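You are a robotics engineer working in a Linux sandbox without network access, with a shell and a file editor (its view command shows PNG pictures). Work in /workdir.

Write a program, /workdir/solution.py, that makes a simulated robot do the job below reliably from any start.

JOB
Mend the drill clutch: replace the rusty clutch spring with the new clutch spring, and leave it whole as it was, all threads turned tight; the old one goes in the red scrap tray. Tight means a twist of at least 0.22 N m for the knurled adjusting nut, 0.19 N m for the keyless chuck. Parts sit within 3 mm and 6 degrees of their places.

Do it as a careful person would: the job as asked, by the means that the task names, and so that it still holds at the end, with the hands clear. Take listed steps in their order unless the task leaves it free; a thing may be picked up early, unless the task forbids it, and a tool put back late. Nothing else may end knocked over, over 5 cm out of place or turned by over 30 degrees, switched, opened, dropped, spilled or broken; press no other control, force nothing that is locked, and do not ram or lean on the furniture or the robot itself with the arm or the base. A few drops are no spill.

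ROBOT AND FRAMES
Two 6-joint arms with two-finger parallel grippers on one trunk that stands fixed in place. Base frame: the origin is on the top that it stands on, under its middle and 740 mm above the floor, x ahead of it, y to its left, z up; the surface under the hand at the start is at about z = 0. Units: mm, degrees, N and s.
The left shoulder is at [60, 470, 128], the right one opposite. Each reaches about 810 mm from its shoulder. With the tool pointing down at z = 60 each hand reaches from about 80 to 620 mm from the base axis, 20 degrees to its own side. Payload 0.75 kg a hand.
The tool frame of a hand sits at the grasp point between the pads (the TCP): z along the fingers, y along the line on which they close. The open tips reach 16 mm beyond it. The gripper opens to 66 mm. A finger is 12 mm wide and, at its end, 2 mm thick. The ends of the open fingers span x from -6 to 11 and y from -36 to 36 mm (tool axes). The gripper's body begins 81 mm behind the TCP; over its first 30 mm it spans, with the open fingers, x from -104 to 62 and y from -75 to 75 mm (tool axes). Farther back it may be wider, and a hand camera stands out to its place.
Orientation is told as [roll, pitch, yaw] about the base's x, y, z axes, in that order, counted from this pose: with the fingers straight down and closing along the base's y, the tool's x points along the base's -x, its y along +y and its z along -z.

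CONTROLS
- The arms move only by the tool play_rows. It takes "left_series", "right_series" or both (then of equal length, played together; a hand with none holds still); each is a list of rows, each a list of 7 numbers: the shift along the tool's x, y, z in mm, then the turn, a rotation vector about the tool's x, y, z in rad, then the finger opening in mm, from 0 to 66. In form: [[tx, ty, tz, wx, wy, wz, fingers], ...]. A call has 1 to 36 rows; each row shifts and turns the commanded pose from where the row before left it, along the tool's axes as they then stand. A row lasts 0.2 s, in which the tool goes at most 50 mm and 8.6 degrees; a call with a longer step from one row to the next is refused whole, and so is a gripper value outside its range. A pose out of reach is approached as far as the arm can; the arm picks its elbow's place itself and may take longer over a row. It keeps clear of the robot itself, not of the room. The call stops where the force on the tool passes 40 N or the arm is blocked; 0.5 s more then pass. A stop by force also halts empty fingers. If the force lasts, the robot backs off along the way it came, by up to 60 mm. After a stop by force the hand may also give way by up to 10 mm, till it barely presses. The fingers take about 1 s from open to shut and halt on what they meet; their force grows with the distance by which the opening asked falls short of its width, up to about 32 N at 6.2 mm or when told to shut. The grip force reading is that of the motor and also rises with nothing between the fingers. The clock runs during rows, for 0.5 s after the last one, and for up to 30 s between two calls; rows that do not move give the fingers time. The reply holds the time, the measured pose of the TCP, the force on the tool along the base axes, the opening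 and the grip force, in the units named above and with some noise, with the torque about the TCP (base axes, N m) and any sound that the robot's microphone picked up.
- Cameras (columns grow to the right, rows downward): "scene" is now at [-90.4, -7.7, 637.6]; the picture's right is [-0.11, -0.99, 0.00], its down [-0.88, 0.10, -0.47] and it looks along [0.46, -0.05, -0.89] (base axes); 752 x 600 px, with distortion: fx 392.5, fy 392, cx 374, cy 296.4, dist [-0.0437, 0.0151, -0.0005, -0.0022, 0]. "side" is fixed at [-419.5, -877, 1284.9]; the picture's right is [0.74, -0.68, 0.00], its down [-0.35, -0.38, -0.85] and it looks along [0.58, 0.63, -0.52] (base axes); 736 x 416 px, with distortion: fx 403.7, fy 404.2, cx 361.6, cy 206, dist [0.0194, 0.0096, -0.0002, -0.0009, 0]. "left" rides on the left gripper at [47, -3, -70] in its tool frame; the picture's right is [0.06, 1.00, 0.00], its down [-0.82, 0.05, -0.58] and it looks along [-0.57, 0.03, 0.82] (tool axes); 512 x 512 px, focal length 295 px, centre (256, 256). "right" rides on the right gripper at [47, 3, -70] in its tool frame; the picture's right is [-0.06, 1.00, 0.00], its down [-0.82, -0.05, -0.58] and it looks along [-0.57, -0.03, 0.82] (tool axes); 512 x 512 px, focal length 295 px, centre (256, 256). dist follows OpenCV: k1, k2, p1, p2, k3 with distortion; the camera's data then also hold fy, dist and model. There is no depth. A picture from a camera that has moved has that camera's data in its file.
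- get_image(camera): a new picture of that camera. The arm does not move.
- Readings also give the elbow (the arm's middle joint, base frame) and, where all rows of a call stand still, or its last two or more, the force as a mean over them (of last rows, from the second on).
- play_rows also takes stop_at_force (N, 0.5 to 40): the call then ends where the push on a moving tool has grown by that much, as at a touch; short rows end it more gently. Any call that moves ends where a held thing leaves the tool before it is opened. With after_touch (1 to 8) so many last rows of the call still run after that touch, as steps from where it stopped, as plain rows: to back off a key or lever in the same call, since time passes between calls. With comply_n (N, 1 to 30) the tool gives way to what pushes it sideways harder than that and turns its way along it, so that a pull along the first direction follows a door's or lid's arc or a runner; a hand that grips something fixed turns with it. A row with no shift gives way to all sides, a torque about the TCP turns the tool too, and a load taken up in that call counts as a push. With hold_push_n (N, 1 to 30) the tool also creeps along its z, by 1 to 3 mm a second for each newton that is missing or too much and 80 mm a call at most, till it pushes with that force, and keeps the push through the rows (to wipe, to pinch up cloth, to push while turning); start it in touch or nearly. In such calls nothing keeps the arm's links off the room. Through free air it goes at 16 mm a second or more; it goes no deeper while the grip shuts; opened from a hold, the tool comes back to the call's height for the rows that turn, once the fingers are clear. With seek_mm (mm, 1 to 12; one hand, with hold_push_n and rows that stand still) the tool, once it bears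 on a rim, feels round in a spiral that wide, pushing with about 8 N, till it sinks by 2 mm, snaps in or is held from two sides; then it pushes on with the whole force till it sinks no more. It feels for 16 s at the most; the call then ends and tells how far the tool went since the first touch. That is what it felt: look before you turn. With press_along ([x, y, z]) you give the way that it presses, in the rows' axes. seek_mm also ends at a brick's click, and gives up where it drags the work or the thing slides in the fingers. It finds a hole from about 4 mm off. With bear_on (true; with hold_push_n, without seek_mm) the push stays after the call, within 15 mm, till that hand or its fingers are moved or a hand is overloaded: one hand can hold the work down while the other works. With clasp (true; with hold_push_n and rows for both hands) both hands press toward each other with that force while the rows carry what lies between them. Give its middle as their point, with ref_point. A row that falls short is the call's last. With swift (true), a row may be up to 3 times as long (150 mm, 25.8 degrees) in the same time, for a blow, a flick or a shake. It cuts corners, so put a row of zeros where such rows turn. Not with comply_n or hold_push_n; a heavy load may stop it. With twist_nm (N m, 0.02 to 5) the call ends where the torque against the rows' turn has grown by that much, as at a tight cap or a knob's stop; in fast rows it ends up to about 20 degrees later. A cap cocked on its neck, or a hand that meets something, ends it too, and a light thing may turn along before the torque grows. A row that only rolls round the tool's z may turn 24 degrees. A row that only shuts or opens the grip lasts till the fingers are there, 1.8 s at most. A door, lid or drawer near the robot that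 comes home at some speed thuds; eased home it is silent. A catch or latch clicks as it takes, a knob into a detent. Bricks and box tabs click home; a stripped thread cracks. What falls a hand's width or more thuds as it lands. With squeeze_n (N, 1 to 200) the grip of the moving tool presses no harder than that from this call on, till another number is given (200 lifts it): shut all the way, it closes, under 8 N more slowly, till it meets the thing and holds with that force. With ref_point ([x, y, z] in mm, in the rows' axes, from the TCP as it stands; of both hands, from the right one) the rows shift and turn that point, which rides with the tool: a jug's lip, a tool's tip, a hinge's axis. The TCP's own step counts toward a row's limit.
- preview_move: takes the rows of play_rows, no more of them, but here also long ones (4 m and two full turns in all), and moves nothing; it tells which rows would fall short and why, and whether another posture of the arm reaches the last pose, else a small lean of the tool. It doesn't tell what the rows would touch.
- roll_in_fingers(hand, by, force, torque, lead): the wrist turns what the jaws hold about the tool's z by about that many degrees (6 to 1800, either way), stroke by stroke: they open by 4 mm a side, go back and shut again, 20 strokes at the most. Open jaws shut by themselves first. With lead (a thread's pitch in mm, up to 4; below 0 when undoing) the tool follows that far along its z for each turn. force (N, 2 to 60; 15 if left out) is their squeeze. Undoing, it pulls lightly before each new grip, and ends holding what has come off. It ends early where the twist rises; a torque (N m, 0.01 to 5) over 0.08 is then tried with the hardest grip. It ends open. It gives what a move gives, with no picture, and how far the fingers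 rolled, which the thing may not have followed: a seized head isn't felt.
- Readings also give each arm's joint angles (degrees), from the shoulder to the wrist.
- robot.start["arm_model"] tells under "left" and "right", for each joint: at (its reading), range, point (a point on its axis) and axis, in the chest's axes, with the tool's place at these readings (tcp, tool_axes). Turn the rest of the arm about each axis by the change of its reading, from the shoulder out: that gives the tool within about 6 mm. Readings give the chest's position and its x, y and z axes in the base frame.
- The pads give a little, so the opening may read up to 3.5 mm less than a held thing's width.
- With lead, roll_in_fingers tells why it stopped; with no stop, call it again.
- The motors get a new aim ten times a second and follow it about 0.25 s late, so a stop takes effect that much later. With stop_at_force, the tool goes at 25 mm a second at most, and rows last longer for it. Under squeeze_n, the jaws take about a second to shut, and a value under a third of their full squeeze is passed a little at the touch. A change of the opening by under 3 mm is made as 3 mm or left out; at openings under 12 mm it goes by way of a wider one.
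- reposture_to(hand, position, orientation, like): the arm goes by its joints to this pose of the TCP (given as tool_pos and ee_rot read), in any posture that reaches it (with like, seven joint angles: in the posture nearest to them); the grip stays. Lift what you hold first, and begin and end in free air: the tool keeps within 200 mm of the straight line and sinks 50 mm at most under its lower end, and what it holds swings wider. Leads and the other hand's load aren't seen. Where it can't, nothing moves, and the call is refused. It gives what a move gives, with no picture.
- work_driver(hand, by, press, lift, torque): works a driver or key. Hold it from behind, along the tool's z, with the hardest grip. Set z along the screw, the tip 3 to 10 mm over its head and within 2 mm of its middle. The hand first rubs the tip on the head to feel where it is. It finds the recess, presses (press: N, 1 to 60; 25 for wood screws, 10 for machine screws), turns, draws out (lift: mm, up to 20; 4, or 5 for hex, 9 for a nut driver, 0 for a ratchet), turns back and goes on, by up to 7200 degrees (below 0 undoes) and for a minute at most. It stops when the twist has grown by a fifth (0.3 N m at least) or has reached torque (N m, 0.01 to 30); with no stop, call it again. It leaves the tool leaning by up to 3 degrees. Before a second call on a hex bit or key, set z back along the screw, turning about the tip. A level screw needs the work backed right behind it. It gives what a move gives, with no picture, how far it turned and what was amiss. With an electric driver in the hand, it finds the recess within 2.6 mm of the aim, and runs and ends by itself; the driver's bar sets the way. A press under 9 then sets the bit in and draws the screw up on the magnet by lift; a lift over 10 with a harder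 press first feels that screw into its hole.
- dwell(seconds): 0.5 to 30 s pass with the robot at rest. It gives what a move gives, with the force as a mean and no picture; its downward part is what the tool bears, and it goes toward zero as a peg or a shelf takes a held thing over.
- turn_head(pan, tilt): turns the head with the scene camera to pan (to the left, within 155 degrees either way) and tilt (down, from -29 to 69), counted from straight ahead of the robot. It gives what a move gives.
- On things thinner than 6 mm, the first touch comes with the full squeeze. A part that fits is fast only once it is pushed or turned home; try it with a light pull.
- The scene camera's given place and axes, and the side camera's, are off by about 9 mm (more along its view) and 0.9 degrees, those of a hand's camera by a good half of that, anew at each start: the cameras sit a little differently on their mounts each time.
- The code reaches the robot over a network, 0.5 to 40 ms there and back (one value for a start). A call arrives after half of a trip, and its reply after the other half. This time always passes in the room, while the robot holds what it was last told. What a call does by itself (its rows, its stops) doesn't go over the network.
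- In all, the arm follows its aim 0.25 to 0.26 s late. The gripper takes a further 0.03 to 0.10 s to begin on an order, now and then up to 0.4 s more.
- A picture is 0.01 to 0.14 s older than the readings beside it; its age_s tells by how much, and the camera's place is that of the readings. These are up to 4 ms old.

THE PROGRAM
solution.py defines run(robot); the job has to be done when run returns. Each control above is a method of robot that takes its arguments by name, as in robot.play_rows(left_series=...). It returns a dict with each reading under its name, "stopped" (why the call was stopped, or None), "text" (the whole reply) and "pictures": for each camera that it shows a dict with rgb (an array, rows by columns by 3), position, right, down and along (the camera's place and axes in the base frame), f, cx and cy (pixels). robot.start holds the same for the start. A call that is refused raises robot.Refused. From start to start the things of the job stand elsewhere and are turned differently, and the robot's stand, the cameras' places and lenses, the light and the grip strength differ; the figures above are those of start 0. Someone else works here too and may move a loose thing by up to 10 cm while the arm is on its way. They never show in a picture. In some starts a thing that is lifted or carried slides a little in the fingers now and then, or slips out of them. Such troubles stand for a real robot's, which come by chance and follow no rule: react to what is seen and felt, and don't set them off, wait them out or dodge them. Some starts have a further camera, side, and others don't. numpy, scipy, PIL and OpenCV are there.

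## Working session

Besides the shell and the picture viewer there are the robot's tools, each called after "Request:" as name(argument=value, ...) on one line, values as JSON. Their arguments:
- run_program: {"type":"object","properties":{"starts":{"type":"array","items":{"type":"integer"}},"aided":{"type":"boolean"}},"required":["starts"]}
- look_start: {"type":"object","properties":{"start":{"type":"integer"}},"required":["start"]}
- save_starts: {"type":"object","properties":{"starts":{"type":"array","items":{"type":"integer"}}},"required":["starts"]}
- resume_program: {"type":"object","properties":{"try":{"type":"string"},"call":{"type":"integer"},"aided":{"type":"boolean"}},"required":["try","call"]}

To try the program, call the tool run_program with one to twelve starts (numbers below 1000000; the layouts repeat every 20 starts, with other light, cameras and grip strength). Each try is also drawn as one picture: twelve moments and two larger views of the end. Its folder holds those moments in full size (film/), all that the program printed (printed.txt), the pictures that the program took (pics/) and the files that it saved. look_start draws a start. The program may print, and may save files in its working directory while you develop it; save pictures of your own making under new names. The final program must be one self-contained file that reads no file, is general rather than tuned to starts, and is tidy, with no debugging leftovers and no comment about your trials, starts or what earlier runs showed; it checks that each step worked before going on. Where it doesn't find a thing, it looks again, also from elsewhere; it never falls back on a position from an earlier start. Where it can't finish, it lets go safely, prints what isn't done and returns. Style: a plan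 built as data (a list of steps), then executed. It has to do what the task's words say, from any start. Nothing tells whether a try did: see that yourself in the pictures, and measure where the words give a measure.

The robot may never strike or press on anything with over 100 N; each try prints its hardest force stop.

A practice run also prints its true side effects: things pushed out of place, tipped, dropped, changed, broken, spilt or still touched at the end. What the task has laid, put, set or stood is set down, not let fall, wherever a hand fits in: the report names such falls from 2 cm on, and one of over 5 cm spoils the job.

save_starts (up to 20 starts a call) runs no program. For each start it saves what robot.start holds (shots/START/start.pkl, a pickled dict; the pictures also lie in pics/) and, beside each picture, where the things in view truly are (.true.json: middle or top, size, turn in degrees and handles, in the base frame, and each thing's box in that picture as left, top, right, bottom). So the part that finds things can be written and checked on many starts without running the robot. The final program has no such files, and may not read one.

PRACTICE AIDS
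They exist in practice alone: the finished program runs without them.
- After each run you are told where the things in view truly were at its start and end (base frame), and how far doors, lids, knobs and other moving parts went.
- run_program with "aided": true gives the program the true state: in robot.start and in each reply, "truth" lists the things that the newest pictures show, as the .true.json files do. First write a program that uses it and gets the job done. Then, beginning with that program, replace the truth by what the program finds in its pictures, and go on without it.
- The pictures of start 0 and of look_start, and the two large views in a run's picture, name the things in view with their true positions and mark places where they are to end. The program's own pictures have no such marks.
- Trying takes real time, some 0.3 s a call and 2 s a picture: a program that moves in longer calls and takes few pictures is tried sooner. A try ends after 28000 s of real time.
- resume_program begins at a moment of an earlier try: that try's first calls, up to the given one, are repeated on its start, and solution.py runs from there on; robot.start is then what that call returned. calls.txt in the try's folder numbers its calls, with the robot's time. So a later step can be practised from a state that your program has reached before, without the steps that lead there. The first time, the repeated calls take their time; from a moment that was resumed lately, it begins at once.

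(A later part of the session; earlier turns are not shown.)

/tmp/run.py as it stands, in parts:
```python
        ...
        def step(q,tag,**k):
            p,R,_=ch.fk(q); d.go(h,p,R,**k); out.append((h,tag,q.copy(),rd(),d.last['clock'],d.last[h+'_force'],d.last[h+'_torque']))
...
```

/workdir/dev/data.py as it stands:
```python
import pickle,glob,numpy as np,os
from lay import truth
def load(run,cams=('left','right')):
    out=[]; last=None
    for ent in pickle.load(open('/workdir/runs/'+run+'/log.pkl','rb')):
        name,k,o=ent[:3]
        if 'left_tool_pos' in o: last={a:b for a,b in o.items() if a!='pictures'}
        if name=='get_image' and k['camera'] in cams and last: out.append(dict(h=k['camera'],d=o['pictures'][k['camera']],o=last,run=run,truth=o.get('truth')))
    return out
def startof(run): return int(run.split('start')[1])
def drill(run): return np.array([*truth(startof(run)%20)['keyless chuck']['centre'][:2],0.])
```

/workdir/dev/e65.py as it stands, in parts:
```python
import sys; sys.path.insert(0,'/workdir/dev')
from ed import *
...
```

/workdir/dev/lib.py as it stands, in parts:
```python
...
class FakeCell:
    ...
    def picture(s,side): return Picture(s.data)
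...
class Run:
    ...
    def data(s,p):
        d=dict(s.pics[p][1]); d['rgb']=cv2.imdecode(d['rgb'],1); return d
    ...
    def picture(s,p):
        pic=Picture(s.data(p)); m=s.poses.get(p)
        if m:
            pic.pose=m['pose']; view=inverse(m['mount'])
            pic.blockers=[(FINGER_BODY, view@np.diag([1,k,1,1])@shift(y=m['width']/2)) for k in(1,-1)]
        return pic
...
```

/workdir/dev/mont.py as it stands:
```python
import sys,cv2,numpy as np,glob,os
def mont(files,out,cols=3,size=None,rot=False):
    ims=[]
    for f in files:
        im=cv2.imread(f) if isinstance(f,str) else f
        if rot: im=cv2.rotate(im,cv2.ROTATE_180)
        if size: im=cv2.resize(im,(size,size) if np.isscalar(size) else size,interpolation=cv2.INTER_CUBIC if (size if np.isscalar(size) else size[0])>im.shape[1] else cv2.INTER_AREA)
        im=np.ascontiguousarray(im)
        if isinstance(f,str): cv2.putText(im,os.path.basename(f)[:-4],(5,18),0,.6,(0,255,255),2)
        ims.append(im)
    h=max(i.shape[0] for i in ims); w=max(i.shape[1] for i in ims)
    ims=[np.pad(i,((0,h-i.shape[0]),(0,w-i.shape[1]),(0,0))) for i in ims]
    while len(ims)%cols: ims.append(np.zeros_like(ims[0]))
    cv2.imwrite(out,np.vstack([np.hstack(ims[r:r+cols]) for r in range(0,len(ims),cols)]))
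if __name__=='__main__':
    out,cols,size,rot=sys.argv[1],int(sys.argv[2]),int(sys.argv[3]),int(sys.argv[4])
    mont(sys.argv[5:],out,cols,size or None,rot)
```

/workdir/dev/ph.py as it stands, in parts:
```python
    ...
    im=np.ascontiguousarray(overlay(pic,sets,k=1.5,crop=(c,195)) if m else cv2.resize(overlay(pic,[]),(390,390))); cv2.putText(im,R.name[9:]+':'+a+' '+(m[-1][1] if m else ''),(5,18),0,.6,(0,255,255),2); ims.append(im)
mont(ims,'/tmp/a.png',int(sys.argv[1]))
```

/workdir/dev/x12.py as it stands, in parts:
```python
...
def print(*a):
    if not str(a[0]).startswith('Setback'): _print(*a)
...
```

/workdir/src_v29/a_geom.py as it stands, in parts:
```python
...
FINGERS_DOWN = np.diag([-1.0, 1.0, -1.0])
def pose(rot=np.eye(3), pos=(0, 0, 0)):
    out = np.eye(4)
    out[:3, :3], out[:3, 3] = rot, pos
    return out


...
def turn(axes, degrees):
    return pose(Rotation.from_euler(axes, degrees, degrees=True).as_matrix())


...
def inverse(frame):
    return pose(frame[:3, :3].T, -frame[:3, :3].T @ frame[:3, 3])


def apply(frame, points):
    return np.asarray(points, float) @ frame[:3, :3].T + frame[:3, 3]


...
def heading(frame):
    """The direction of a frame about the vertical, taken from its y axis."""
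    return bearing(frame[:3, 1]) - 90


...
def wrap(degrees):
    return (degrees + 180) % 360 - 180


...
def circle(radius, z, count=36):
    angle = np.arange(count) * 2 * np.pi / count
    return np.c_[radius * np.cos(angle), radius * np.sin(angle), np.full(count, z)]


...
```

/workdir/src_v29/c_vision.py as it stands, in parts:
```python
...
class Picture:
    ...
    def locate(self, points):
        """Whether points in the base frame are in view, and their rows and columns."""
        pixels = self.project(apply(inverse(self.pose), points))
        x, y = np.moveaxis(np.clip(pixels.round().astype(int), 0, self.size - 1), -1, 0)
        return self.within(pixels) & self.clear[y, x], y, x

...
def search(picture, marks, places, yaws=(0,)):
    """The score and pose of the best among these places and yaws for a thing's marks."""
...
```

Request:
run_program(starts=[1074,1075,1076,1077,1078,1079,1080,1081,1082,1083])

```text
start 1074: the program ran to its end; ended at 621 s after 424 calls; force stops 0; side effects: none; picture: runs/061_start1074/film.png
truly, at the start (base frame, mm): clutch spring middle [244.0, 178.0, 12.0], turned -75.0 degrees; clutch collar middle [180.0, 0.0, 154.0], turned -90.0 degrees; keyless chuck middle [180.0, 0.0, 206.0], turned -90.0 degrees; red scrap tray top [190.0, -200.0, 4.0], turned -90.0 degrees; scrap tray middle [190.0, -200.0, 13.0], turned -90.0 degrees; spares tray middle [244.0, 178.0, 6.0], turned -75.0 degrees; leaflet middle [566.0, 195.0, 133.0], turned -90.0 degrees
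truly, at the end (base frame, mm): clutch spring middle [179.0, 1.0, 148.0], turned -139.0 degrees; clutch collar middle [180.0, 0.0, 154.0], turned -95.0 degrees; keyless chuck middle [180.0, 0.0, 206.0], turned 53.0 degrees; rusty clutch spring middle [190.0, -201.0, 12.0], turned -102.0 degrees; red scrap tray top [190.0, -200.0, 4.0], turned -90.0 degrees; scrap tray middle [190.0, -200.0, 13.0], turned -90.0 degrees
Setback: the collar is no longer where it was.
The new spring is in, the drill is whole and tight, and the old spring is scrapped.
clock 621.4 calls 424 pics 77 cpu 33 MB 265

start 1075: the program ran to its end; ended at 628 s after 428 calls; force stops 0; side effects: none; picture: runs/061_start1075/film.png
truly, at the start (base frame, mm): clutch spring middle [138.0, 169.0, 12.0], turned -65.0 degrees; clutch collar middle [230.0, 0.0, 154.0], turned -90.0 degrees; keyless chuck middle [230.0, 0.0, 206.0], turned -90.0 degrees; red scrap tray top [240.0, -200.0, 4.0], turned -90.0 degrees; leaflet middle [527.0, 317.0, 133.0], turned -79.0 degrees; scrap tray middle [240.0, -200.0, 13.0], turned -90.0 degrees
truly, at the end (base frame, mm): clutch spring middle [229.0, 0.0, 148.0], turned -59.0 degrees; clutch collar middle [230.0, 0.0, 154.0], turned -90.0 degrees; keyless chuck middle [230.0, 0.0, 206.0], turned 34.0 degrees; rusty clutch spring middle [239.0, -201.0, 12.0], turned -108.0 degrees; red scrap tray top [240.0, -200.0, 4.0], turned -90.0 degrees; leaflet middle [527.0, 317.0, 133.0], turned -79.0 degrees; scrap tray middle [240.0, -200.0, 13.0], turned -90.0 degrees
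Setback: the adjusting nut is no longer where it was.
The new spring is in, the drill is whole and tight, and the old spring is scrapped.
clock 627.9 calls 428 pics 77 cpu 34 MB 269

start 1076: the program ran to its end; ended at 634 s after 429 calls; force stops 0; side effects: none; picture: runs/061_start1076/film.png
truly, at the start (base frame, mm): clutch spring middle [244.0, 224.0, 12.0], turned -119.0 degrees; clutch collar middle [230.0, 50.0, 154.0], turned -90.0 degrees; keyless chuck middle [230.0, 50.0, 206.0], turned -90.0 degrees; red scrap tray top [240.0, -150.0, 4.0], turned -90.0 degrees; leaflet middle [503.0, 369.0, 133.0], turned -100.0 degrees; spares tray middle [244.0, 224.0, 6.0], turned -119.0 degrees
truly, at the end (base frame, mm): clutch spring middle [230.0, 51.0, 148.0], turned -135.0 degrees; clutch collar middle [230.0, 50.0, 154.0], turned -89.0 degrees; keyless chuck middle [230.0, 50.0, 206.0], turned 67.0 degrees; rusty clutch spring middle [241.0, -150.0, 12.0], turned -101.0 degrees; red scrap tray top [240.0, -150.0, 4.0], turned -90.0 degrees; leaflet middle [503.0, 369.0, 133.0], turned -100.0 degrees; spares tray middle [244.0, 224.0, 6.0], turned -119.0 degrees; scrap tray middle [240.0, -150.0, 13.0], turned -90.0 degrees
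The new spring is in, the drill is whole and tight, and the old spring is scrapped.
clock 634.5 calls 429 pics 74 cpu 32 MB 269

start 1077: the program ran to its end; ended at 615 s after 430 calls; force stops 0; side effects: none; picture: runs/061_start1077/film.png
truly, at the start (base frame, mm): clutch spring middle [337.0, 224.0, 12.0], turned -115.0 degrees; clutch collar middle [230.0, 50.0, 154.0], turned -90.0 degrees; keyless chuck middle [230.0, 50.0, 206.0], turned -90.0 degrees; red scrap tray top [240.0, -150.0, 4.0], turned -90.0 degrees; spares tray middle [337.0, 224.0, 6.0], turned -115.0 degrees; leaflet middle [579.0, 316.0, 133.0], turned -81.0 degrees
truly, at the end (base frame, mm): clutch collar middle [230.0, 50.0, 154.0], turned -90.0 degrees; keyless chuck middle [230.0, 50.0, 206.0], turned 56.0 degrees; rusty clutch spring middle [239.0, -154.0, 12.0], turned -102.0 degrees; red scrap tray top [240.0, -150.0, 4.0], turned -90.0 degrees; leaflet middle [579.0, 316.0, 133.0], turned -81.0 degrees; spares tray middle [337.0, 224.0, 6.0], turned -115.0 degrees
Setback: the rusty spring slid in the fingers.
The new spring is in, the drill is whole and tight, and the old spring is scrapped.
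clock 614.6 calls 430 pics 77 cpu 32 MB 268

start 1078: the program ran to its end; ended at 598 s after 412 calls; force stops 0; side effects: none; picture: runs/061_start1078/film.png
truly, at the start (base frame, mm): clutch spring middle [118.0, 312.0, 12.0], turned -66.0 degrees; clutch collar middle [180.0, 100.0, 154.0], turned -90.0 degrees; keyless chuck middle [180.0, 100.0, 206.0], turned -90.0 degrees; red scrap tray top [190.0, -100.0, 4.0], turned -90.0 degrees; leaflet middle [576.0, 276.0, 133.0], turned -89.0 degrees; spares tray middle [118.0, 312.0, 6.0], turned -66.0 degrees
truly, at the end (base frame, mm): clutch spring middle [181.0, 99.0, 148.0], turned 167.0 degrees; clutch collar middle [180.0, 100.0, 154.0], turned -89.0 degrees; keyless chuck middle [180.0, 100.0, 206.0], turned 71.0 degrees; rusty clutch spring middle [189.0, -99.0, 12.0], turned -96.0 degrees; red scrap tray top [190.0, -100.0, 4.0], turned -90.0 degrees; spares tray middle [118.0, 312.0, 6.0], turned -66.0 degrees; leaflet middle [576.0, 276.0, 133.0], turned -89.0 degrees
The new spring is in, the drill is whole and tight, and the old spring is scrapped.
clock 597.7 calls 412 pics 73 cpu 30 MB 257

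start 1079: the program ran to its end; ended at 612 s after 424 calls; force stops 0; side effects: none; picture: runs/061_start1079/film.png
truly, at the start (base frame, mm): clutch spring middle [80.0, 178.0, 12.0], turned -64.0 degrees; clutch collar middle [180.0, 0.0, 154.0], turned -90.0 degrees; keyless chuck middle [180.0, 0.0, 206.0], turned -90.0 degrees; red scrap tray top [190.0, -200.0, 4.0], turned -90.0 degrees; leaflet middle [510.0, 240.0, 133.0], turned -70.0 degrees; scrap tray middle [190.0, -200.0, 13.0], turned -90.0 degrees
truly, at the end (base frame, mm): clutch spring middle [180.0, 1.0, 148.0], turned -9.0 degrees; knurled adjusting nut middle [180.0, 0.0, 162.0], turned -92.0 degrees; clutch collar middle [180.0, 0.0, 154.0], turned -89.0 degrees; keyless chuck middle [180.0, 0.0, 206.0], turned 52.0 degrees; rusty clutch spring middle [190.0, -198.0, 12.0], turned -101.0 degrees; red scrap tray top [190.0, -200.0, 4.0], turned -90.0 degrees; leaflet middle [510.0, 240.0, 133.0], turned -70.0 degrees; scrap tray middle [190.0, -200.0, 13.0], turned -90.0 degrees
Setback: the collar is no longer where it was.
The new spring is in, the drill is whole and tight, and the old spring is scrapped.
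clock 611.7 calls 424 pics 76 cpu 34 MB 268

start 1080: the program ran to its end; ended at 631 s after 433 calls; force stops 0; side effects: none; picture: runs/061_start1080/film.png
truly, at the start (base frame, mm): clutch spring middle [145.0, 151.0, 12.0], turned -62.0 degrees; clutch collar middle [230.0, 0.0, 154.0], turned -90.0 degrees; keyless chuck middle [230.0, 0.0, 206.0], turned -90.0 degrees; red scrap tray top [240.0, -200.0, 4.0], turned -90.0 degrees; leaflet middle [473.0, 371.0, 133.0], turned -79.0 degrees; scrap tray middle [240.0, -200.0, 13.0], turned -90.0 degrees
truly, at the end (base frame, mm): clutch spring middle [230.0, 1.0, 148.0], turned 1.0 degrees; knurled adjusting nut middle [230.0, 0.0, 162.0], turned 12.0 degrees; clutch collar middle [230.0, 0.0, 154.0], turned -90.0 degrees; keyless chuck middle [230.0, 0.0, 206.0], turned 55.0 degrees; rusty clutch spring middle [241.0, -201.0, 12.0], turned -109.0 degrees; red scrap tray top [240.0, -200.0, 4.0], turned -90.0 degrees; leaflet middle [473.0, 371.0, 133.0], turned -79.0 degrees; scrap tray middle [240.0, -200.0, 13.0], turned -90.0 degrees
Setback: the right arm was stopped: stopped in row 4 (right hand): the held thing left the tool; the commanded pose is now the measured one.
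The new spring is in, the drill is whole and tight, and the old spring is scrapped.
clock 631.1 calls 433 pics 77 cpu 33 MB 269

start 1081: the program ran to its end; ended at 624 s after 420 calls; force stops 0; side effects: none; picture: runs/061_start1081/film.png
truly, at the start (base frame, mm): clutch spring middle [220.0, 87.0, 12.0], turned -72.0 degrees; clutch collar middle [280.0, -100.0, 154.0], turned -90.0 degrees; keyless chuck middle [280.0, -100.0, 206.0], turned -90.0 degrees; red scrap tray top [290.0, -300.0, 4.0], turned -90.0 degrees; scrap tray middle [290.0, -300.0, 13.0], turned -90.0 degrees
truly, at the end (base frame, mm): clutch collar middle [280.0, -100.0, 154.0], turned -86.0 degrees; keyless chuck middle [280.0, -100.0, 206.0], turned 52.0 degrees; rusty clutch spring middle [292.0, -301.0, 12.0], turned -113.0 degrees; red scrap tray top [290.0, -300.0, 4.0], turned -90.0 degrees; scrap tray middle [290.0, -300.0, 13.0], turned -90.0 degrees
The new spring is in, the drill is whole and tight, and the old spring is scrapped.
clock 623.5 calls 420 pics 73 cpu 31 MB 248

start 1082: the program ran to its end; ended at 628 s after 422 calls; force stops 0; side effects: none; picture: runs/061_start1082/film.png
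truly, at the start (base frame, mm): clutch spring middle [220.0, 258.0, 12.0], turned -108.0 degrees; clutch collar middle [180.0, 100.0, 154.0], turned -90.0 degrees; keyless chuck middle [180.0, 100.0, 206.0], turned -90.0 degrees; red scrap tray top [190.0, -100.0, 4.0], turned -90.0 degrees; leaflet middle [454.0, 416.0, 133.0], turned -91.0 degrees; spares tray middle [220.0, 258.0, 6.0], turned -108.0 degrees
truly, at the end (base frame, mm): clutch spring middle [180.0, 101.0, 148.0], turned -128.0 degrees; clutch collar middle [180.0, 100.0, 154.0], turned -91.0 degrees; keyless chuck middle [180.0, 100.0, 206.0], turned 69.0 degrees; rusty clutch spring middle [191.0, -99.0, 12.0], turned -94.0 degrees; red scrap tray top [190.0, -100.0, 4.0], turned -90.0 degrees; leaflet middle [454.0, 416.0, 133.0], turned -91.0 degrees; spares tray middle [220.0, 258.0, 6.0], turned -108.0 degrees
The new spring is in, the drill is whole and tight, and the old spring is scrapped.
clock 627.9 calls 422 pics 73 cpu 31 MB 255

start 1083: the program ran to its end; ended at 625 s after 441 calls; force stops 0; side effects: none; picture: runs/061_start1083/film.png
truly, at the start (base frame, mm): clutch spring middle [162.0, 99.0, 12.0], turned -98.0 degrees; clutch collar middle [180.0, -50.0, 154.0], turned -90.0 degrees; keyless chuck middle [180.0, -50.0, 206.0], turned -90.0 degrees; red scrap tray top [190.0, -250.0, 4.0], turned -90.0 degrees; scrap tray middle [190.0, -250.0, 13.0], turned -90.0 degrees; leaflet middle [523.0, 180.0, 133.0], turned -83.0 degrees
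truly, at the end (base frame, mm): clutch spring middle [180.0, -50.0, 148.0], turned -134.0 degrees; knurled adjusting nut middle [180.0, -50.0, 162.0], turned -45.0 degrees; clutch collar middle [180.0, -50.0, 154.0], turned -90.0 degrees; keyless chuck middle [180.0, -50.0, 206.0], turned 91.0 degrees; rusty clutch spring middle [189.0, -251.0, 12.0], turned -105.0 degrees; red scrap tray top [190.0, -250.0, 4.0], turned -90.0 degrees; scrap tray middle [190.0, -250.0, 13.0], turned -90.0 degrees; leaflet middle [523.0, 180.0, 133.0], turned -83.0 degrees
The new spring is in, the drill is whole and tight, and the old spring is scrapped.
clock 624.7 calls 441 pics 79 cpu 34 MB 271
```

```bash
cd /workdir && grep -l "Could not" runs/04[2-8]_*/printed.txt runs/05[1-3]_*/printed.txt | while read f; do echo "$f: $(grep -m1 'Could not' $f) | $(grep Setback $f | sort | uniq -c | sort -rn | head -1 | cut -c1-90)"; done; for f in runs/04[2-8]_*/printed.txt runs/05[1-3]_*/printed.txt; do grep -q "left the tool" $f && echo -n "${f:5:14} "; done
```

```text
runs/042_start49/printed.txt: Could not put the new spring on: it went wrong again and again. |       5 Setback: test drop.
runs/043_start47/printed.txt: Could not put the rusty spring in the scrap tray: it went wrong again and again. |       6 Setback: the hands find no room at the rusty spring.
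runs/043_start51/printed.txt: Could not set the nut aside: it went wrong again and again. |       7 Setback: the left arm does not reach [178. 542. 318.].
runs/045_start51/printed.txt: Could not put the nut on: it went wrong again and again. |       2 Setback: the left arm does not reach [170.  96. 458.].
runs/048_start1010/printed.txt: Could not set the nut aside: it went wrong again and again. |       8 Setback: the adjusting nut is no longer where it was.
runs/051_start1013/printed.txt: Could not set the nut aside: it went wrong again and again. |       8 Setback: the hands find no room at the adjusting nut.
runs/052_start1029/printed.txt: Could not put the new spring on: it went wrong again and again. |       6 Setback: the hands find no room at the new spring.
runs/052_start1030/printed.txt: Could not set the chuck aside: it went wrong again and again. |       8 Setback: the hands find no room at the chuck.
043_start43/pr 043_start45/pr 043_start48/pr 043_start51/pr 044_start71/pr 044_start73/pr 045_start45/pr 045_start51/pr 045_start65/pr 045_start71/pr 046_start51/pr 046_start71/pr 048_start1004/ 048_start1007/ 048_start1010/ 051_start1013/ 051_start1020/ 052_start1013/ 052_start1030/ 
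```

Request:
run_program(starts=[1010,1013,1029,1030,47,51,1036,1037,1040,1042])

```text
start 1010: the program ran to its end; ended at 631 s after 425 calls; force stops 0; side effects: none; picture: runs/062_start1010/film.png
truly, at the start (base frame, mm): clutch spring middle [330.0, 254.0, 12.0], turned -68.0 degrees; clutch collar middle [230.0, 50.0, 154.0], turned -90.0 degrees; keyless chuck middle [230.0, 50.0, 206.0], turned -90.0 degrees; red scrap tray top [240.0, -150.0, 4.0], turned -90.0 degrees; spares tray middle [330.0, 254.0, 6.0], turned -68.0 degrees; leaflet middle [585.0, 335.0, 133.0], turned -79.0 degrees
truly, at the end (base frame, mm): clutch collar middle [230.0, 50.0, 154.0], turned -90.0 degrees; keyless chuck middle [230.0, 50.0, 206.0], turned 29.0 degrees; rusty clutch spring middle [240.0, -151.0, 12.0], turned -101.0 degrees; red scrap tray top [240.0, -150.0, 4.0], turned -90.0 degrees; spares tray middle [330.0, 254.0, 6.0], turned -68.0 degrees; leaflet middle [585.0, 335.0, 133.0], turned -79.0 degrees
Setback: the left arm was stopped: stopped in row 7 (left hand): the held thing left the tool; the commanded pose is now the measured one.
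The new spring is in, the drill is whole and tight, and the old spring is scrapped.
clock 631.5 calls 425 pics 78 cpu 31 MB 257

start 1013: the program ran to its end; ended at 634 s after 440 calls; force stops 0; side effects: none; picture: runs/062_start1013/film.png
truly, at the start (base frame, mm): clutch spring middle [202.0, 156.0, 12.0], turned -93.0 degrees; clutch collar middle [280.0, 0.0, 154.0], turned -90.0 degrees; keyless chuck middle [280.0, 0.0, 206.0], turned -90.0 degrees; red scrap tray top [290.0, -200.0, 4.0], turned -90.0 degrees; leaflet middle [499.0, 336.0, 133.0], turned -100.0 degrees; scrap tray middle [290.0, -200.0, 13.0], turned -90.0 degrees
truly, at the end (base frame, mm): clutch spring middle [279.0, 1.0, 148.0], turned -141.0 degrees; knurled adjusting nut middle [280.0, 0.0, 162.0], turned -41.0 degrees; clutch collar middle [280.0, 0.0, 154.0], turned -93.0 degrees; keyless chuck middle [280.0, 0.0, 206.0], turned -34.0 degrees; rusty clutch spring middle [287.0, -201.0, 12.0], turned -101.0 degrees; red scrap tray top [290.0, -200.0, 4.0], turned -90.0 degrees; leaflet middle [499.0, 336.0, 133.0], turned -100.0 degrees; scrap tray middle [290.0, -200.0, 13.0], turned -90.0 degrees
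Setback: the collar is no longer where it was.
The new spring is in, the drill is whole and tight, and the old spring is scrapped.
clock 633.9 calls 440 pics 76 cpu 31 MB 269

start 1029: the program ran to its end; ended at 601 s after 411 calls; force stops 0; side effects: none; picture: runs/062_start1029/film.png
truly, at the start (base frame, mm): clutch spring middle [151.0, 64.0, 12.0], turned -75.0 degrees; clutch collar middle [180.0, -100.0, 154.0], turned -90.0 degrees; keyless chuck middle [180.0, -100.0, 206.0], turned -90.0 degrees; red scrap tray top [190.0, -300.0, 4.0], turned -90.0 degrees; leaflet middle [412.0, 230.0, 133.0], turned -87.0 degrees; scrap tray middle [190.0, -300.0, 13.0], turned -90.0 degrees
truly, at the end (base frame, mm): clutch spring middle [180.0, -101.0, 148.0], turned -40.0 degrees; clutch collar middle [180.0, -100.0, 154.0], turned -90.0 degrees; keyless chuck middle [180.0, -100.0, 206.0], turned 66.0 degrees; rusty clutch spring middle [189.0, -302.0, 12.0], turned -110.0 degrees; red scrap tray top [190.0, -300.0, 4.0], turned -90.0 degrees; leaflet middle [412.0, 230.0, 133.0], turned -87.0 degrees; scrap tray middle [190.0, -300.0, 13.0], turned -90.0 degrees
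The new spring is in, the drill is whole and tight, and the old spring is scrapped.
clock 600.9 calls 411 pics 75 cpu 32 MB 269

start 1030: the program ran to its end; ended at 602 s after 402 calls; force stops 0; side effects: none; picture: runs/062_start1030/film.png
truly, at the start (base frame, mm): clutch spring middle [330.0, 254.0, 12.0], turned -68.0 degrees; clutch collar middle [230.0, 50.0, 154.0], turned -90.0 degrees; keyless chuck middle [230.0, 50.0, 206.0], turned -90.0 degrees; red scrap tray top [240.0, -150.0, 4.0], turned -90.0 degrees; spares tray middle [330.0, 254.0, 6.0], turned -68.0 degrees; leaflet middle [585.0, 335.0, 133.0], turned -79.0 degrees
truly, at the end (base frame, mm): clutch spring middle [230.0, 51.0, 148.0], turned -128.0 degrees; clutch collar middle [230.0, 50.0, 154.0], turned -85.0 degrees; keyless chuck middle [230.0, 50.0, 206.0], turned 69.0 degrees; rusty clutch spring middle [241.0, -148.0, 12.0], turned -102.0 degrees; red scrap tray top [240.0, -150.0, 4.0], turned -90.0 degrees; spares tray middle [330.0, 254.0, 6.0], turned -68.0 degrees; leaflet middle [585.0, 335.0, 133.0], turned -79.0 degrees
The new spring is in, the drill is whole and tight, and the old spring is scrapped.
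clock 601.9 calls 402 pics 73 cpu 29 MB 266

start 47: the program ran to its end; ended at 623 s after 417 calls; force stops 0; side effects: none; picture: runs/062_start47/film.png
truly, at the start (base frame, mm): clutch spring middle [275.0, 213.0, 12.0], turned -60.0 degrees; clutch collar middle [180.0, 50.0, 154.0], turned -90.0 degrees; keyless chuck middle [180.0, 50.0, 206.0], turned -90.0 degrees; red scrap tray top [190.0, -150.0, 4.0], turned -90.0 degrees; spares tray middle [275.0, 213.0, 6.0], turned -60.0 degrees; leaflet middle [511.0, 344.0, 133.0], turned -101.0 degrees
truly, at the end (base frame, mm): clutch spring middle [180.0, 50.0, 148.0], turned -86.0 degrees; clutch collar middle [180.0, 50.0, 154.0], turned -91.0 degrees; keyless chuck middle [180.0, 50.0, 206.0], turned 72.0 degrees; rusty clutch spring middle [190.0, -151.0, 12.0], turned -100.0 degrees; red scrap tray top [190.0, -150.0, 4.0], turned -90.0 degrees; leaflet middle [511.0, 344.0, 133.0], turned -101.0 degrees; spares tray middle [275.0, 213.0, 6.0], turned -60.0 degrees
The new spring is in, the drill is whole and tight, and the old spring is scrapped.
clock 623.5 calls 417 pics 73 cpu 30 MB 266

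start 51: the program ran to its end; ended at 633 s after 427 calls; force stops 0; side effects: none; picture: runs/062_start51/film.png
truly, at the start (base frame, mm): clutch spring middle [202.0, 289.0, 12.0], turned -97.0 degrees; clutch collar middle [180.0, 100.0, 154.0], turned -90.0 degrees; keyless chuck middle [180.0, 100.0, 206.0], turned -90.0 degrees; red scrap tray top [190.0, -100.0, 4.0], turned -90.0 degrees; leaflet middle [459.0, 392.0, 133.0], turned -94.0 degrees; spares tray middle [202.0, 289.0, 6.0], turned -97.0 degrees
truly, at the end (base frame, mm): clutch spring middle [180.0, 100.0, 148.0], turned -134.0 degrees; clutch collar middle [180.0, 100.0, 154.0], turned -91.0 degrees; keyless chuck middle [180.0, 100.0, 206.0], turned 50.0 degrees; rusty clutch spring middle [192.0, -102.0, 12.0], turned -94.0 degrees; red scrap tray top [190.0, -100.0, 4.0], turned -90.0 degrees; leaflet middle [459.0, 392.0, 133.0], turned -94.0 degrees; spares tray middle [202.0, 289.0, 6.0], turned -97.0 degrees
The new spring is in, the drill is whole and tight, and the old spring is scrapped.
clock 633.3 calls 427 pics 73 cpu 29 MB 268

start 1036: the program ran to its end; ended at 604 s after 405 calls; force stops 0; side effects: none; picture: runs/062_start1036/film.png
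truly, at the start (base frame, mm): clutch spring middle [244.0, 224.0, 12.0], turned -119.0 degrees; clutch collar middle [230.0, 50.0, 154.0], turned -90.0 degrees; keyless chuck middle [230.0, 50.0, 206.0], turned -90.0 degrees; red scrap tray top [240.0, -150.0, 4.0], turned -90.0 degrees; leaflet middle [503.0, 369.0, 133.0], turned -100.0 degrees; spares tray middle [244.0, 224.0, 6.0], turned -119.0 degrees
truly, at the end (base frame, mm): clutch collar middle [230.0, 50.0, 154.0], turned -90.0 degrees; keyless chuck middle [230.0, 50.0, 206.0], turned 48.0 degrees; rusty clutch spring middle [240.0, -149.0, 12.0], turned -101.0 degrees; red scrap tray top [240.0, -150.0, 4.0], turned -90.0 degrees; leaflet middle [503.0, 369.0, 133.0], turned -100.0 degrees; spares tray middle [244.0, 224.0, 6.0], turned -119.0 degrees; scrap tray middle [240.0, -150.0, 13.0], turned -90.0 degrees
The new spring is in, the drill is whole and tight, and the old spring is scrapped.
clock 604.4 calls 405 pics 73 cpu 29 MB 266

start 1037: the program ran to its end; ended at 604 s after 415 calls; force stops 0; side effects: none; picture: runs/062_start1037/film.png
truly, at the start (base frame, mm): clutch spring middle [337.0, 224.0, 12.0], turned -115.0 degrees; clutch collar middle [230.0, 50.0, 154.0], turned -90.0 degrees; keyless chuck middle [230.0, 50.0, 206.0], turned -90.0 degrees; red scrap tray top [240.0, -150.0, 4.0], turned -90.0 degrees; leaflet middle [579.0, 316.0, 133.0], turned -81.0 degrees; spares tray middle [337.0, 224.0, 6.0], turned -115.0 degrees
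truly, at the end (base frame, mm): clutch spring middle [230.0, 51.0, 148.0], turned -143.0 degrees; clutch collar middle [230.0, 50.0, 154.0], turned -90.0 degrees; keyless chuck middle [230.0, 50.0, 206.0], turned 68.0 degrees; rusty clutch spring middle [239.0, -152.0, 12.0], turned -101.0 degrees; red scrap tray top [240.0, -150.0, 4.0], turned -90.0 degrees; leaflet middle [579.0, 316.0, 133.0], turned -81.0 degrees; spares tray middle [337.0, 224.0, 6.0], turned -115.0 degrees
The new spring is in, the drill is whole and tight, and the old spring is scrapped.
clock 603.6 calls 415 pics 73 cpu 29 MB 259

start 1040: the program ran to its end; ended at 666 s after 434 calls; force stops 0; side effects: none; picture: runs/062_start1040/film.png
truly, at the start (base frame, mm): clutch collar middle [230.0, 0.0, 154.0], turned -90.0 degrees; keyless chuck middle [230.0, 0.0, 206.0], turned -90.0 degrees; red scrap tray top [240.0, -200.0, 4.0], turned -90.0 degrees; leaflet middle [473.0, 371.0, 133.0], turned -79.0 degrees; scrap tray middle [240.0, -200.0, 13.0], turned -90.0 degrees
truly, at the end (base frame, mm): clutch collar middle [230.0, 0.0, 154.0], turned -89.0 degrees; keyless chuck middle [230.0, 0.0, 206.0], turned 51.0 degrees; rusty clutch spring middle [240.0, -201.0, 12.0], turned -104.0 degrees; red scrap tray top [240.0, -200.0, 4.0], turned -90.0 degrees; leaflet middle [473.0, 371.0, 133.0], turned -79.0 degrees; scrap tray middle [240.0, -200.0, 13.0], turned -90.0 degrees
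The new spring is in, the drill is whole and tight, and the old spring is scrapped.
clock 666.1 calls 434 pics 76 cpu 30 MB 268

start 1042: the program ran to its end; ended at 611 s after 415 calls; force stops 0; side effects: none; picture: runs/062_start1042/film.png
truly, at the start (base frame, mm): clutch spring middle [220.0, 258.0, 12.0], turned -108.0 degrees; clutch collar middle [180.0, 100.0, 154.0], turned -90.0 degrees; keyless chuck middle [180.0, 100.0, 206.0], turned -90.0 degrees; red scrap tray top [190.0, -100.0, 4.0], turned -90.0 degrees; leaflet middle [454.0, 416.0, 133.0], turned -91.0 degrees; spares tray middle [220.0, 258.0, 6.0], turned -108.0 degrees
truly, at the end (base frame, mm): clutch spring middle [180.0, 101.0, 148.0], turned -157.0 degrees; clutch collar middle [180.0, 100.0, 154.0], turned -89.0 degrees; keyless chuck middle [180.0, 100.0, 206.0], turned 22.0 degrees; rusty clutch spring middle [189.0, -99.0, 12.0], turned -95.0 degrees; red scrap tray top [190.0, -100.0, 4.0], turned -90.0 degrees; leaflet middle [454.0, 416.0, 133.0], turned -91.0 degrees; spares tray middle [220.0, 258.0, 6.0], turned -108.0 degrees
The new spring is in, the drill is whole and tight, and the old spring is scrapped.
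clock 611.0 calls 415 pics 73 cpu 29 MB 267
```

```bash
cd /workdir && cat > dev/an80.py <<'EOF'
from lib import *
import re
for name in sys.argv[1:]:
    R=Run(name); print(name); step=''
    for l in open('/workdir/runs/%s/notes.txt'%name):
        if '=====' in l: step=l.split('=====')[1]
        m=re.search(r'c(\d+) +p(\d+) +fingers (\S+) (\S+)',l)
        if m and 'collar' in step:
            c=int(m.group(1))-1; n,k,o=R.log[c]; side=[s for s in('left','right') if s+'_series' in k][0]
            j=c-1
            while R.log[j][0]=='get_image': j-=1
            f=lambda o:heading(turn('xyz',o[side+'_ee_rot'])@pose(FINGERS_DOWN))
            print('  ',step.strip()[:14],side,m.group(3),'%.1f -> %.1f'%(f(R.log[j][2]),f(o)),np.array(o[side+'_tool_pos'])-R.log[j][2][side+'_tool_pos'],o[side+'_ee_rot'][:2])
        if 'collar' in step and re.search('roomiest|hold collar',l): print('       ',l[18:130].strip())
EOF
cd dev && python3 an80.py 062_start1030 061_start1081 062_start1037 | sed -E 's/ +/ /g'
```

```text
062_start1030
 pull the colla left 66.00 -89.4 -> -89.5 [-0.1 0. 0.2] [1.3, 1.8]
 pull the colla left 0 -66.6 -> -66.5 [ 0.1 0.7 -0.5] [1.3, 0.6]
 old collar 0.59 [ 3.2 -0. 20.8] change [-0.4 -0. -0.7] 1.24
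 oomiest left -4.22 3.82 [181.5 237.3 4.8] roll 0.00 lean 1.43 fall 0.00
 old collar 0.60 [ 2.5 -0.2 25.5] change [ 0.8 -0.2 -4.7] -1.91
 pull the colla left 66.00 -62.5 -> -62.6 [0.5 0.2 0. ] [1.0, 1.3]
 put the collar left 66.00 -68.7 -> -68.0 [0. 0. 0.] [1.0, 0.5]
 oomiest left 2.57 3.72 [181.4 238.8 6. ] roll 0.00 lean -0.00 fall 0.00
 put the collar left 0 -61.6 -> -61.6 [-0.1 0.5 -1.4] [0.8, 1.1]
 old collar 0.60 [ 1.7 -0.1 20.3] change [-0.1 -0.1 -0. ] 0.58
 old collar 0.60 [ 1.9 -0.1 20. ] change [-0.2 -0.1 0.3] -0.62
 old collar 0.58 [ 1.5 -0.3 20.3] change [ 0.4 -0.3 -0.3] 0.00
 put the collar left 66.00 -65.6 -> -65.6 [ 0.4 -0.9 -0.1] [1.1, 1.1]
 put the collar left 0 -65.6 -> -65.6 [-0.2 0.4 3.3] [1.0, 1.0]
 put the collar left 66.00 -65.6 -> -65.7 [-0.2 -0.8 0. ] [0.9, 0.8]
 press the coll left 0 -66.5 -> -66.5 [-0.1 0.5 0.2] [1.1, 0.9]
 press the coll left 66.00 -66.4 -> -66.4 [ 0.2 -0.4 -0.2] [1.1, 1.0]
061_start1081
 pull the colla right 66.00 82.0 -> 82.2 [0. 0.1 0.1] [-0.8, 2.5]
 pull the colla right 0 60.3 -> 60.4 [-0.1 0.2 0.4] [-0.9, 1.8]
 old collar 0.58 [ 3. 0.2 23.3] change [ 0.1 0.2 -1.3] 0.01
 oomiest right -2.39 7.03 [ 362.9 -510.3 7.3] roll 0.00 lean 0.05 fall 0.00
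 old collar 0.58 [ 3. 0. 23.6] change [ 0. 0. -0.3] 0.67
 pull the colla right 66.00 -1.6 -> -1.6 [0. 0. 0.1] [-0.8, 1.5]
 put the collar right 66.00 58.5 -> 58.6 [0.1 0. 0.1] [-1.1, 1.8]
 oomiest right 3.32 6.90 [ 360.8 -509. 6. ] roll 0.00 lean -0.00 fall 0.00
 put the collar right 0 -1.5 -> -1.4 [ 0.2 -1.3 0.2] [-0.7, 1.8]
 old collar 0.56 [ 3.3 0. 21.4] change [0.2 0. 0.4] 0.00
 old collar 0.58 [ 3.4 0.2 21.7] change [-0.1 0.2 -0.3] 0.67
 old collar 0.58 [ 3.4 0.2 21.7] change [-0. 0.2 -0. ] 0.00
 put the collar right 66.00 60.6 -> 60.6 [ 0. -0.1 0.1] [-1.0, 1.2]
 put the collar right 0 60.6 -> 60.7 [0.5 0.2 1.9] [-1.1, 1.1]
 put the collar right 66.00 60.7 -> 60.7 [0. 0. 0.2] [-1.1, 1.1]
 press the coll right 0 60.4 -> 60.1 [ 0. -0.2 -1. ] [-1.0, 2.1]
 press the coll right 66.00 60.0 -> 60.0 [0. 0. 0.1] [-1.0, 2.2]
062_start1037
 pull the colla left 66.00 -86.8 -> -86.8 [ 0.1 -0.2 0.4] [-2.0, -0.6]
 pull the colla left 0 -65.3 -> -65.2 [ 0.1 -0.3 0.4] [-2.4, -0.9]
 old collar 0.60 [ 3.3 -0. 23.5] change [-0.4 -0. -0.7] 1.33
 oomiest left -3.96 3.75 [181.6 237.3 7.6] roll 0.00 lean 1.35 fall 0.00
 old collar 0.61 [ 2.7 -0. 23.8] change [ 0.7 -0. -0.3] -0.70
 pull the colla left 66.00 -57.8 -> -57.9 [-0.2 -0.1 0. ] [-2.0, -1.3]
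 put the collar left 66.00 -67.3 -> -67.2 [ 0.2 -0.7 0.1] [-2.5, -1.1]
 oomiest left 2.58 3.45 [181.3 237.8 6. ] roll 0.00 lean -0.00 fall 0.00
 put the collar left 0 -57.4 -> -57.6 [ 0.7 -0.9 -0.1] [-2.0, -0.9]
 old collar 0.62 [ 4.3 -0.2 22.4] change [ 0.3 -0.2 -0.1] -0.00
 old collar 0.60 [ 4.2 -0.2 22.7] change [ 0.1 -0.2 -0.3] 0.67
 old collar 0.61 [ 4.2 -0.2 22.7] change [ 0. -0.2 0. ] -0.00
 put the collar left 66.00 -64.9 -> -64.9 [ 0. -0.5 0.2] [-2.5, -1.8]
 put the collar left 0 -64.9 -> -64.9 [ 0. -0.4 1.1] [-2.5, -1.8]
 put the collar left 66.00 -64.9 -> -64.9 [-0.1 0.1 0.3] [-2.5, -1.8]
 press the coll left 0 -65.3 -> -65.3 [-0.3 0.3 0.3] [-2.4, -0.8]
 press the coll left 66.00 -65.3 -> -65.4 [0.5 0.1 0.1] [-2.2, -0.7]
```

```bash
cd /workdir && ls shots/0 shots/0/pics 2>/dev/null | head -20; python3 - <<'EOF'
import json,glob
f=sorted(glob.glob('/workdir/shots/0/**/*scene*.true.json',recursive=True))[0]
d=json.load(open(f))
for t in (d if isinstance(d,list) else d.get('things',d)): print(json.dumps(t)[:420])
EOF
python3 - <<'EOF'
import sys; sys.path.insert(0,'/workdir/dev')
from lib import *
R=Run('062_start1030'); ims=[]
ps=[p for p,n,f,P in R.show if n=='collar']
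for p in ps:
    im=cv2.rotate(R.data(p)['rgb'][:,:,::-1].copy(),cv2.ROTATE_180)
    im=(255*(im/255.)**.6).astype(np.uint8)[120:420,106:406].copy(); cv2.putText(im,str(p),(3,16),0,.6,(0,255,255),1); ims.append(im)
print(ps); mont(ims[:12],'/tmp/a.png',4)
EOF
```

```text
shots/0:
pics
start.pkl

shots/0/pics:
000_left.json
000_left.png
000_left.true.json
000_right.json
000_right.png
000_right.true.json
000_scene.json
000_scene.png
000_scene.true.json
000_side.json
000_side.png
000_side.true.json
{"name": "clutch spring", "centre": [145.0, 151.0, 12.0], "size": [32.0, 32.0, 16.0], "yaw": -62.0, "tilt": 0, "foot_top_z": [4.0, 20.0], "box": [257, 338, 277, 358]}
{"name": "clutch collar", "centre": [230.0, 0.0, 154.0], "size": [53.0, 53.0, 39.0], "yaw": -90.0, "tilt": 0, "foot_top_z": [134.0, 173.0], "box": [328, 236, 366, 274]}
{"name": "keyless chuck", "centre": [230.0, 0.0, 206.0], "size": [42.0, 42.0, 63.0], "yaw": -90.0, "tilt": 0, "foot_top_z": [174.0, 237.0], "box": [328, 213, 360, 256]}
{"name": "red scrap tray", "top": [240.0, -200.0, 4.0], "size": [122.0, 102.0], "yaw": -90.0}
{"name": "leaflet", "centre": [473.0, 371.0, 133.0], "size": [420.0, 193.0, 265.0], "yaw": -79.0, "tilt": 0, "foot_top_z": [0.0, 265.0], "box": [-17, 51, 274, 273]}
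{"name": "scrap tray", "centre": [240.0, -200.0, 13.0], "size": [130.0, 110.0, 25.0], "yaw": -90.0, "tilt": 0, "foot_top_z": [0.0, 25.0], "box": [420, 249, 504, 313]}
[19, 20, 21, 22, 56, 57, 58, 59, 60, 61, 62]
```

View /tmp/a.png

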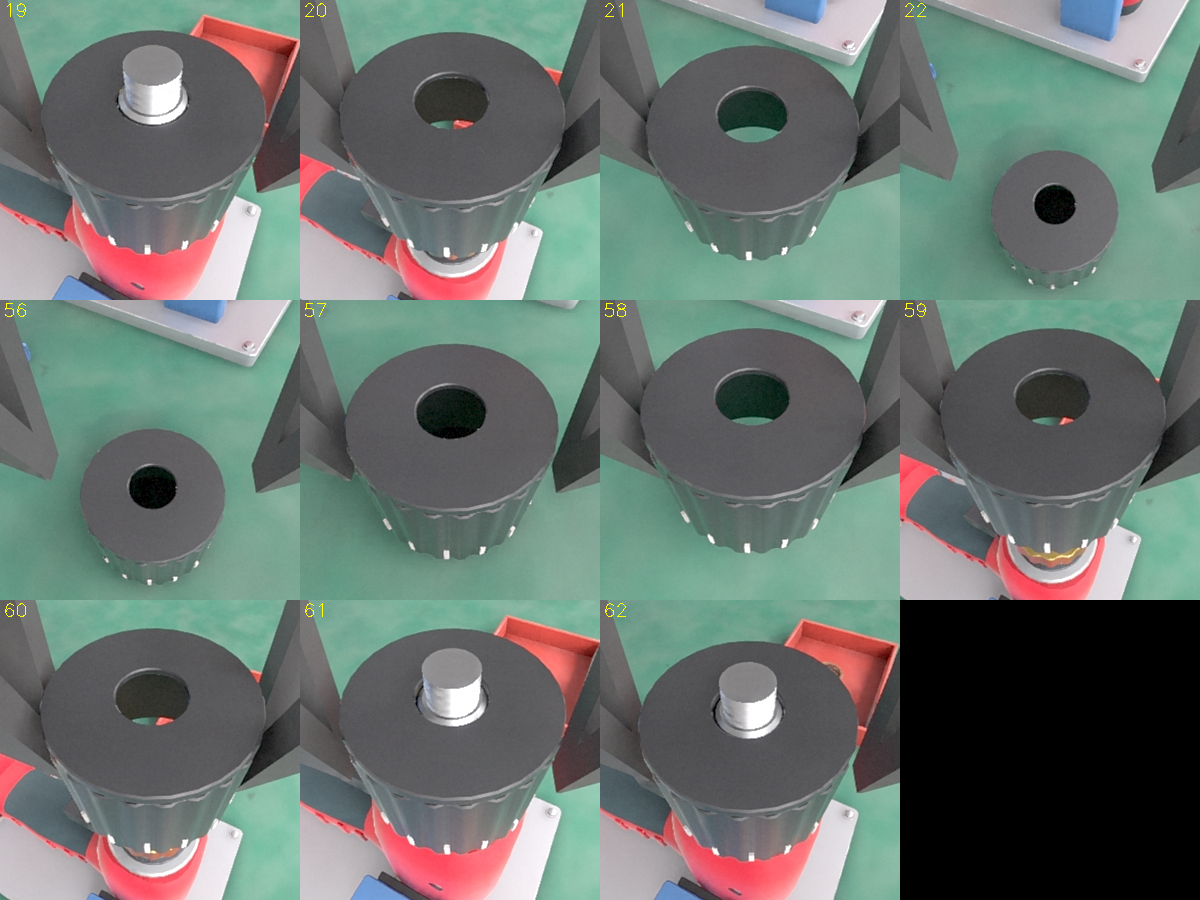

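```bash
cd /workdir && cat > dev/an81.py <<'EOF'
from lib import *
TRUE={'058':{1044:-3,1045:-4,1046:0,1047:-1,1048:0,1049:1,1050:0,1051:-2,1052:0,1053:-1},
'060':{1064:-1,1065:-2,1066:0,1067:0,1068:0,1069:1,1070:0,1071:-2,1072:0,1073:1},
'061':{1074:-5,1075:0,1076:1,1077:0,1078:1,1079:1,1080:0,1081:4,1082:-1,1083:0},
'062':{1010:0,1013:-3,1029:0,1030:5,47:-1,51:-1,1036:0,1037:0,1040:1,1042:1}}
def spectrum(pic,place,N):
    band=circle(26.8,6.5,360); ang=np.arange(360)
    eye=apply(inverse(place),pic.pose[:3,3])
    facing=((eye-band)[:,:2]*band[:,:2]).sum(1)/26.8/np.linalg.norm((eye-band)[:,:2],axis=1)
    seen,y,x=pic.locate(apply(place,band))
    w=seen*np.clip(facing,0,1); v=pic.rgb[y,x].min(1); v=v-np.average(v,weights=w)
    return (w*v*np.exp(1j*np.radians(N*ang))).sum()/w.sum()
for k in TRUE:
    for s,t in TRUE[k].items():
        R=Run('%s_start%d'%(k,s)); on=[]
        for p,n,f,P in R.show:
            pl=P@f
            if n=='collar' and 125<pl[2,3]<142 and R.poses[p]['part'] is None: on.append((p,pl))
        out=[]
        for p,pl in on[0],on[-1]:
            pic=R.picture(p); place=pose(R.poses[p]['drill'][:3,:3],pl[:3,3])
            if s==1044: print([(N,round(abs(spectrum(pic,place,N)))) for N in range(10,24)])
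            z=spectrum(pic,place,16); out+= [np.degrees(np.angle(z))/16,abs(z)]
        d=wrap((out[2]-out[0])*16)/16
        print(k,s,'true',t,'meas %.1f'%d,np.array(out).round(1))
EOF
cd dev && python3 an81.py
```

```text
[(10, 2), (11, 1), (12, 5), (13, 11), (14, 17), (15, 21), (16, 23), (17, 22), (18, 17), (19, 11), (20, 4), (21, 0), (22, 3), (23, 4)]
[(10, 3), (11, 3), (12, 1), (13, 8), (14, 16), (15, 23), (16, 26), (17, 25), (18, 19), (19, 11), (20, 4), (21, 2), (22, 4), (23, 4)]
058 1044 true -3 meas -3.2 [-1.  23.3 -4.2 26.2]
058 1045 true -4 meas -4.7 [ 0.2 24.3 -4.5 22.8]
058 1046 true 0 meas 0.0 [-0.5 21.8 -0.5 18.6]
058 1047 true -1 meas -0.9 [ 0.2 26.8 -0.7 14.2]
058 1048 true 0 meas -0.0 [-0.5 23.4 -0.5 26.7]
058 1049 true 1 meas 1.0 [-0.6 14.8  0.5 26.4]
058 1050 true 0 meas 0.3 [-0.1 28.8  0.2 21.7]
058 1051 true -2 meas -2.3 [-0.1 17.4 -2.4 23.9]
058 1052 true 0 meas 0.1 [ 0.8 20.1  0.9 23.7]
058 1053 true -1 meas -0.9 [-0.5 25.9 -1.5 23.4]
060 1064 true -1 meas 0.8 [-1.2 17.3 -0.4 25.1]
060 1065 true -2 meas -1.5 [ 0.1 25.4 -1.4 25.8]
060 1066 true 0 meas 0.5 [-0.3 20.6  0.2 26.7]
060 1067 true 0 meas 0.9 [-0.4 24.   0.5 21.5]
060 1068 true 0 meas 0.4 [-1.1 18.8 -0.7 23.9]
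060 1069 true 1 meas 0.3 [-0.4 22.5 -0.2 21.5]
060 1070 true 0 meas -1.2 [ 1.  22.6 -0.2 25.9]
060 1071 true -2 meas -1.5 [ 0.4 21.2 -1.1 23.5]
060 1072 true 0 meas -1.3 [ 0.7 22.8 -0.6 27.1]
060 1073 true 1 meas 0.6 [ 0.3 16.5  0.9 18.7]
061 1074 true -5 meas -5.1 [ 0.7 23.5 -4.3 23.3]
061 1075 true 0 meas 0.2 [-0.1 11.8  0.  23.8]
061 1076 true 1 meas 0.9 [ 0.1 21.7  1.  21.2]
061 1077 true 0 meas -0.3 [ 0.5 20.4  0.1 19.5]
061 1078 true 1 meas -0.1 [ 1.1 25.7  1.  28.5]
061 1079 true 1 meas 1.6 [-0.4 26.7  1.3 25.6]
061 1080 true 0 meas 1.6 [-0.8 21.   0.9 28.7]
061 1081 true 4 meas 4.6 [-0.6 19.5  4.  26.3]
061 1082 true -1 meas 0.3 [-0.3 28.1 -0.  23.5]
061 1083 true 0 meas 0.2 [-0.7 20.  -0.5 20.6]
062 1010 true 0 meas -0.5 [ 0.7 24.4  0.2 24.7]
062 1013 true -3 meas -3.4 [-0.6 21.3 -4.  28.6]
062 1029 true 0 meas -0.4 [-0.  26.4 -0.4 26.3]
062 1030 true 5 meas 4.9 [ 0.4 19.1  5.4 22.8]
062 47 true -1 meas -1.2 [-0.3 29.2 -1.4 23. ]
062 51 true -1 meas -0.4 [-0.2 17.9 -0.7 22.3]
062 1036 true 0 meas -0.3 [ 0.5 25.   0.1 21.2]
062 1037 true 0 meas -0.8 [ 1.1 25.5  0.2 26.6]
062 1040 true 1 meas 0.4 [ 0.1 18.7  0.6 22.2]
062 1042 true 1 meas -0.4 [ 0.9 23.7  0.5 25.2]
```

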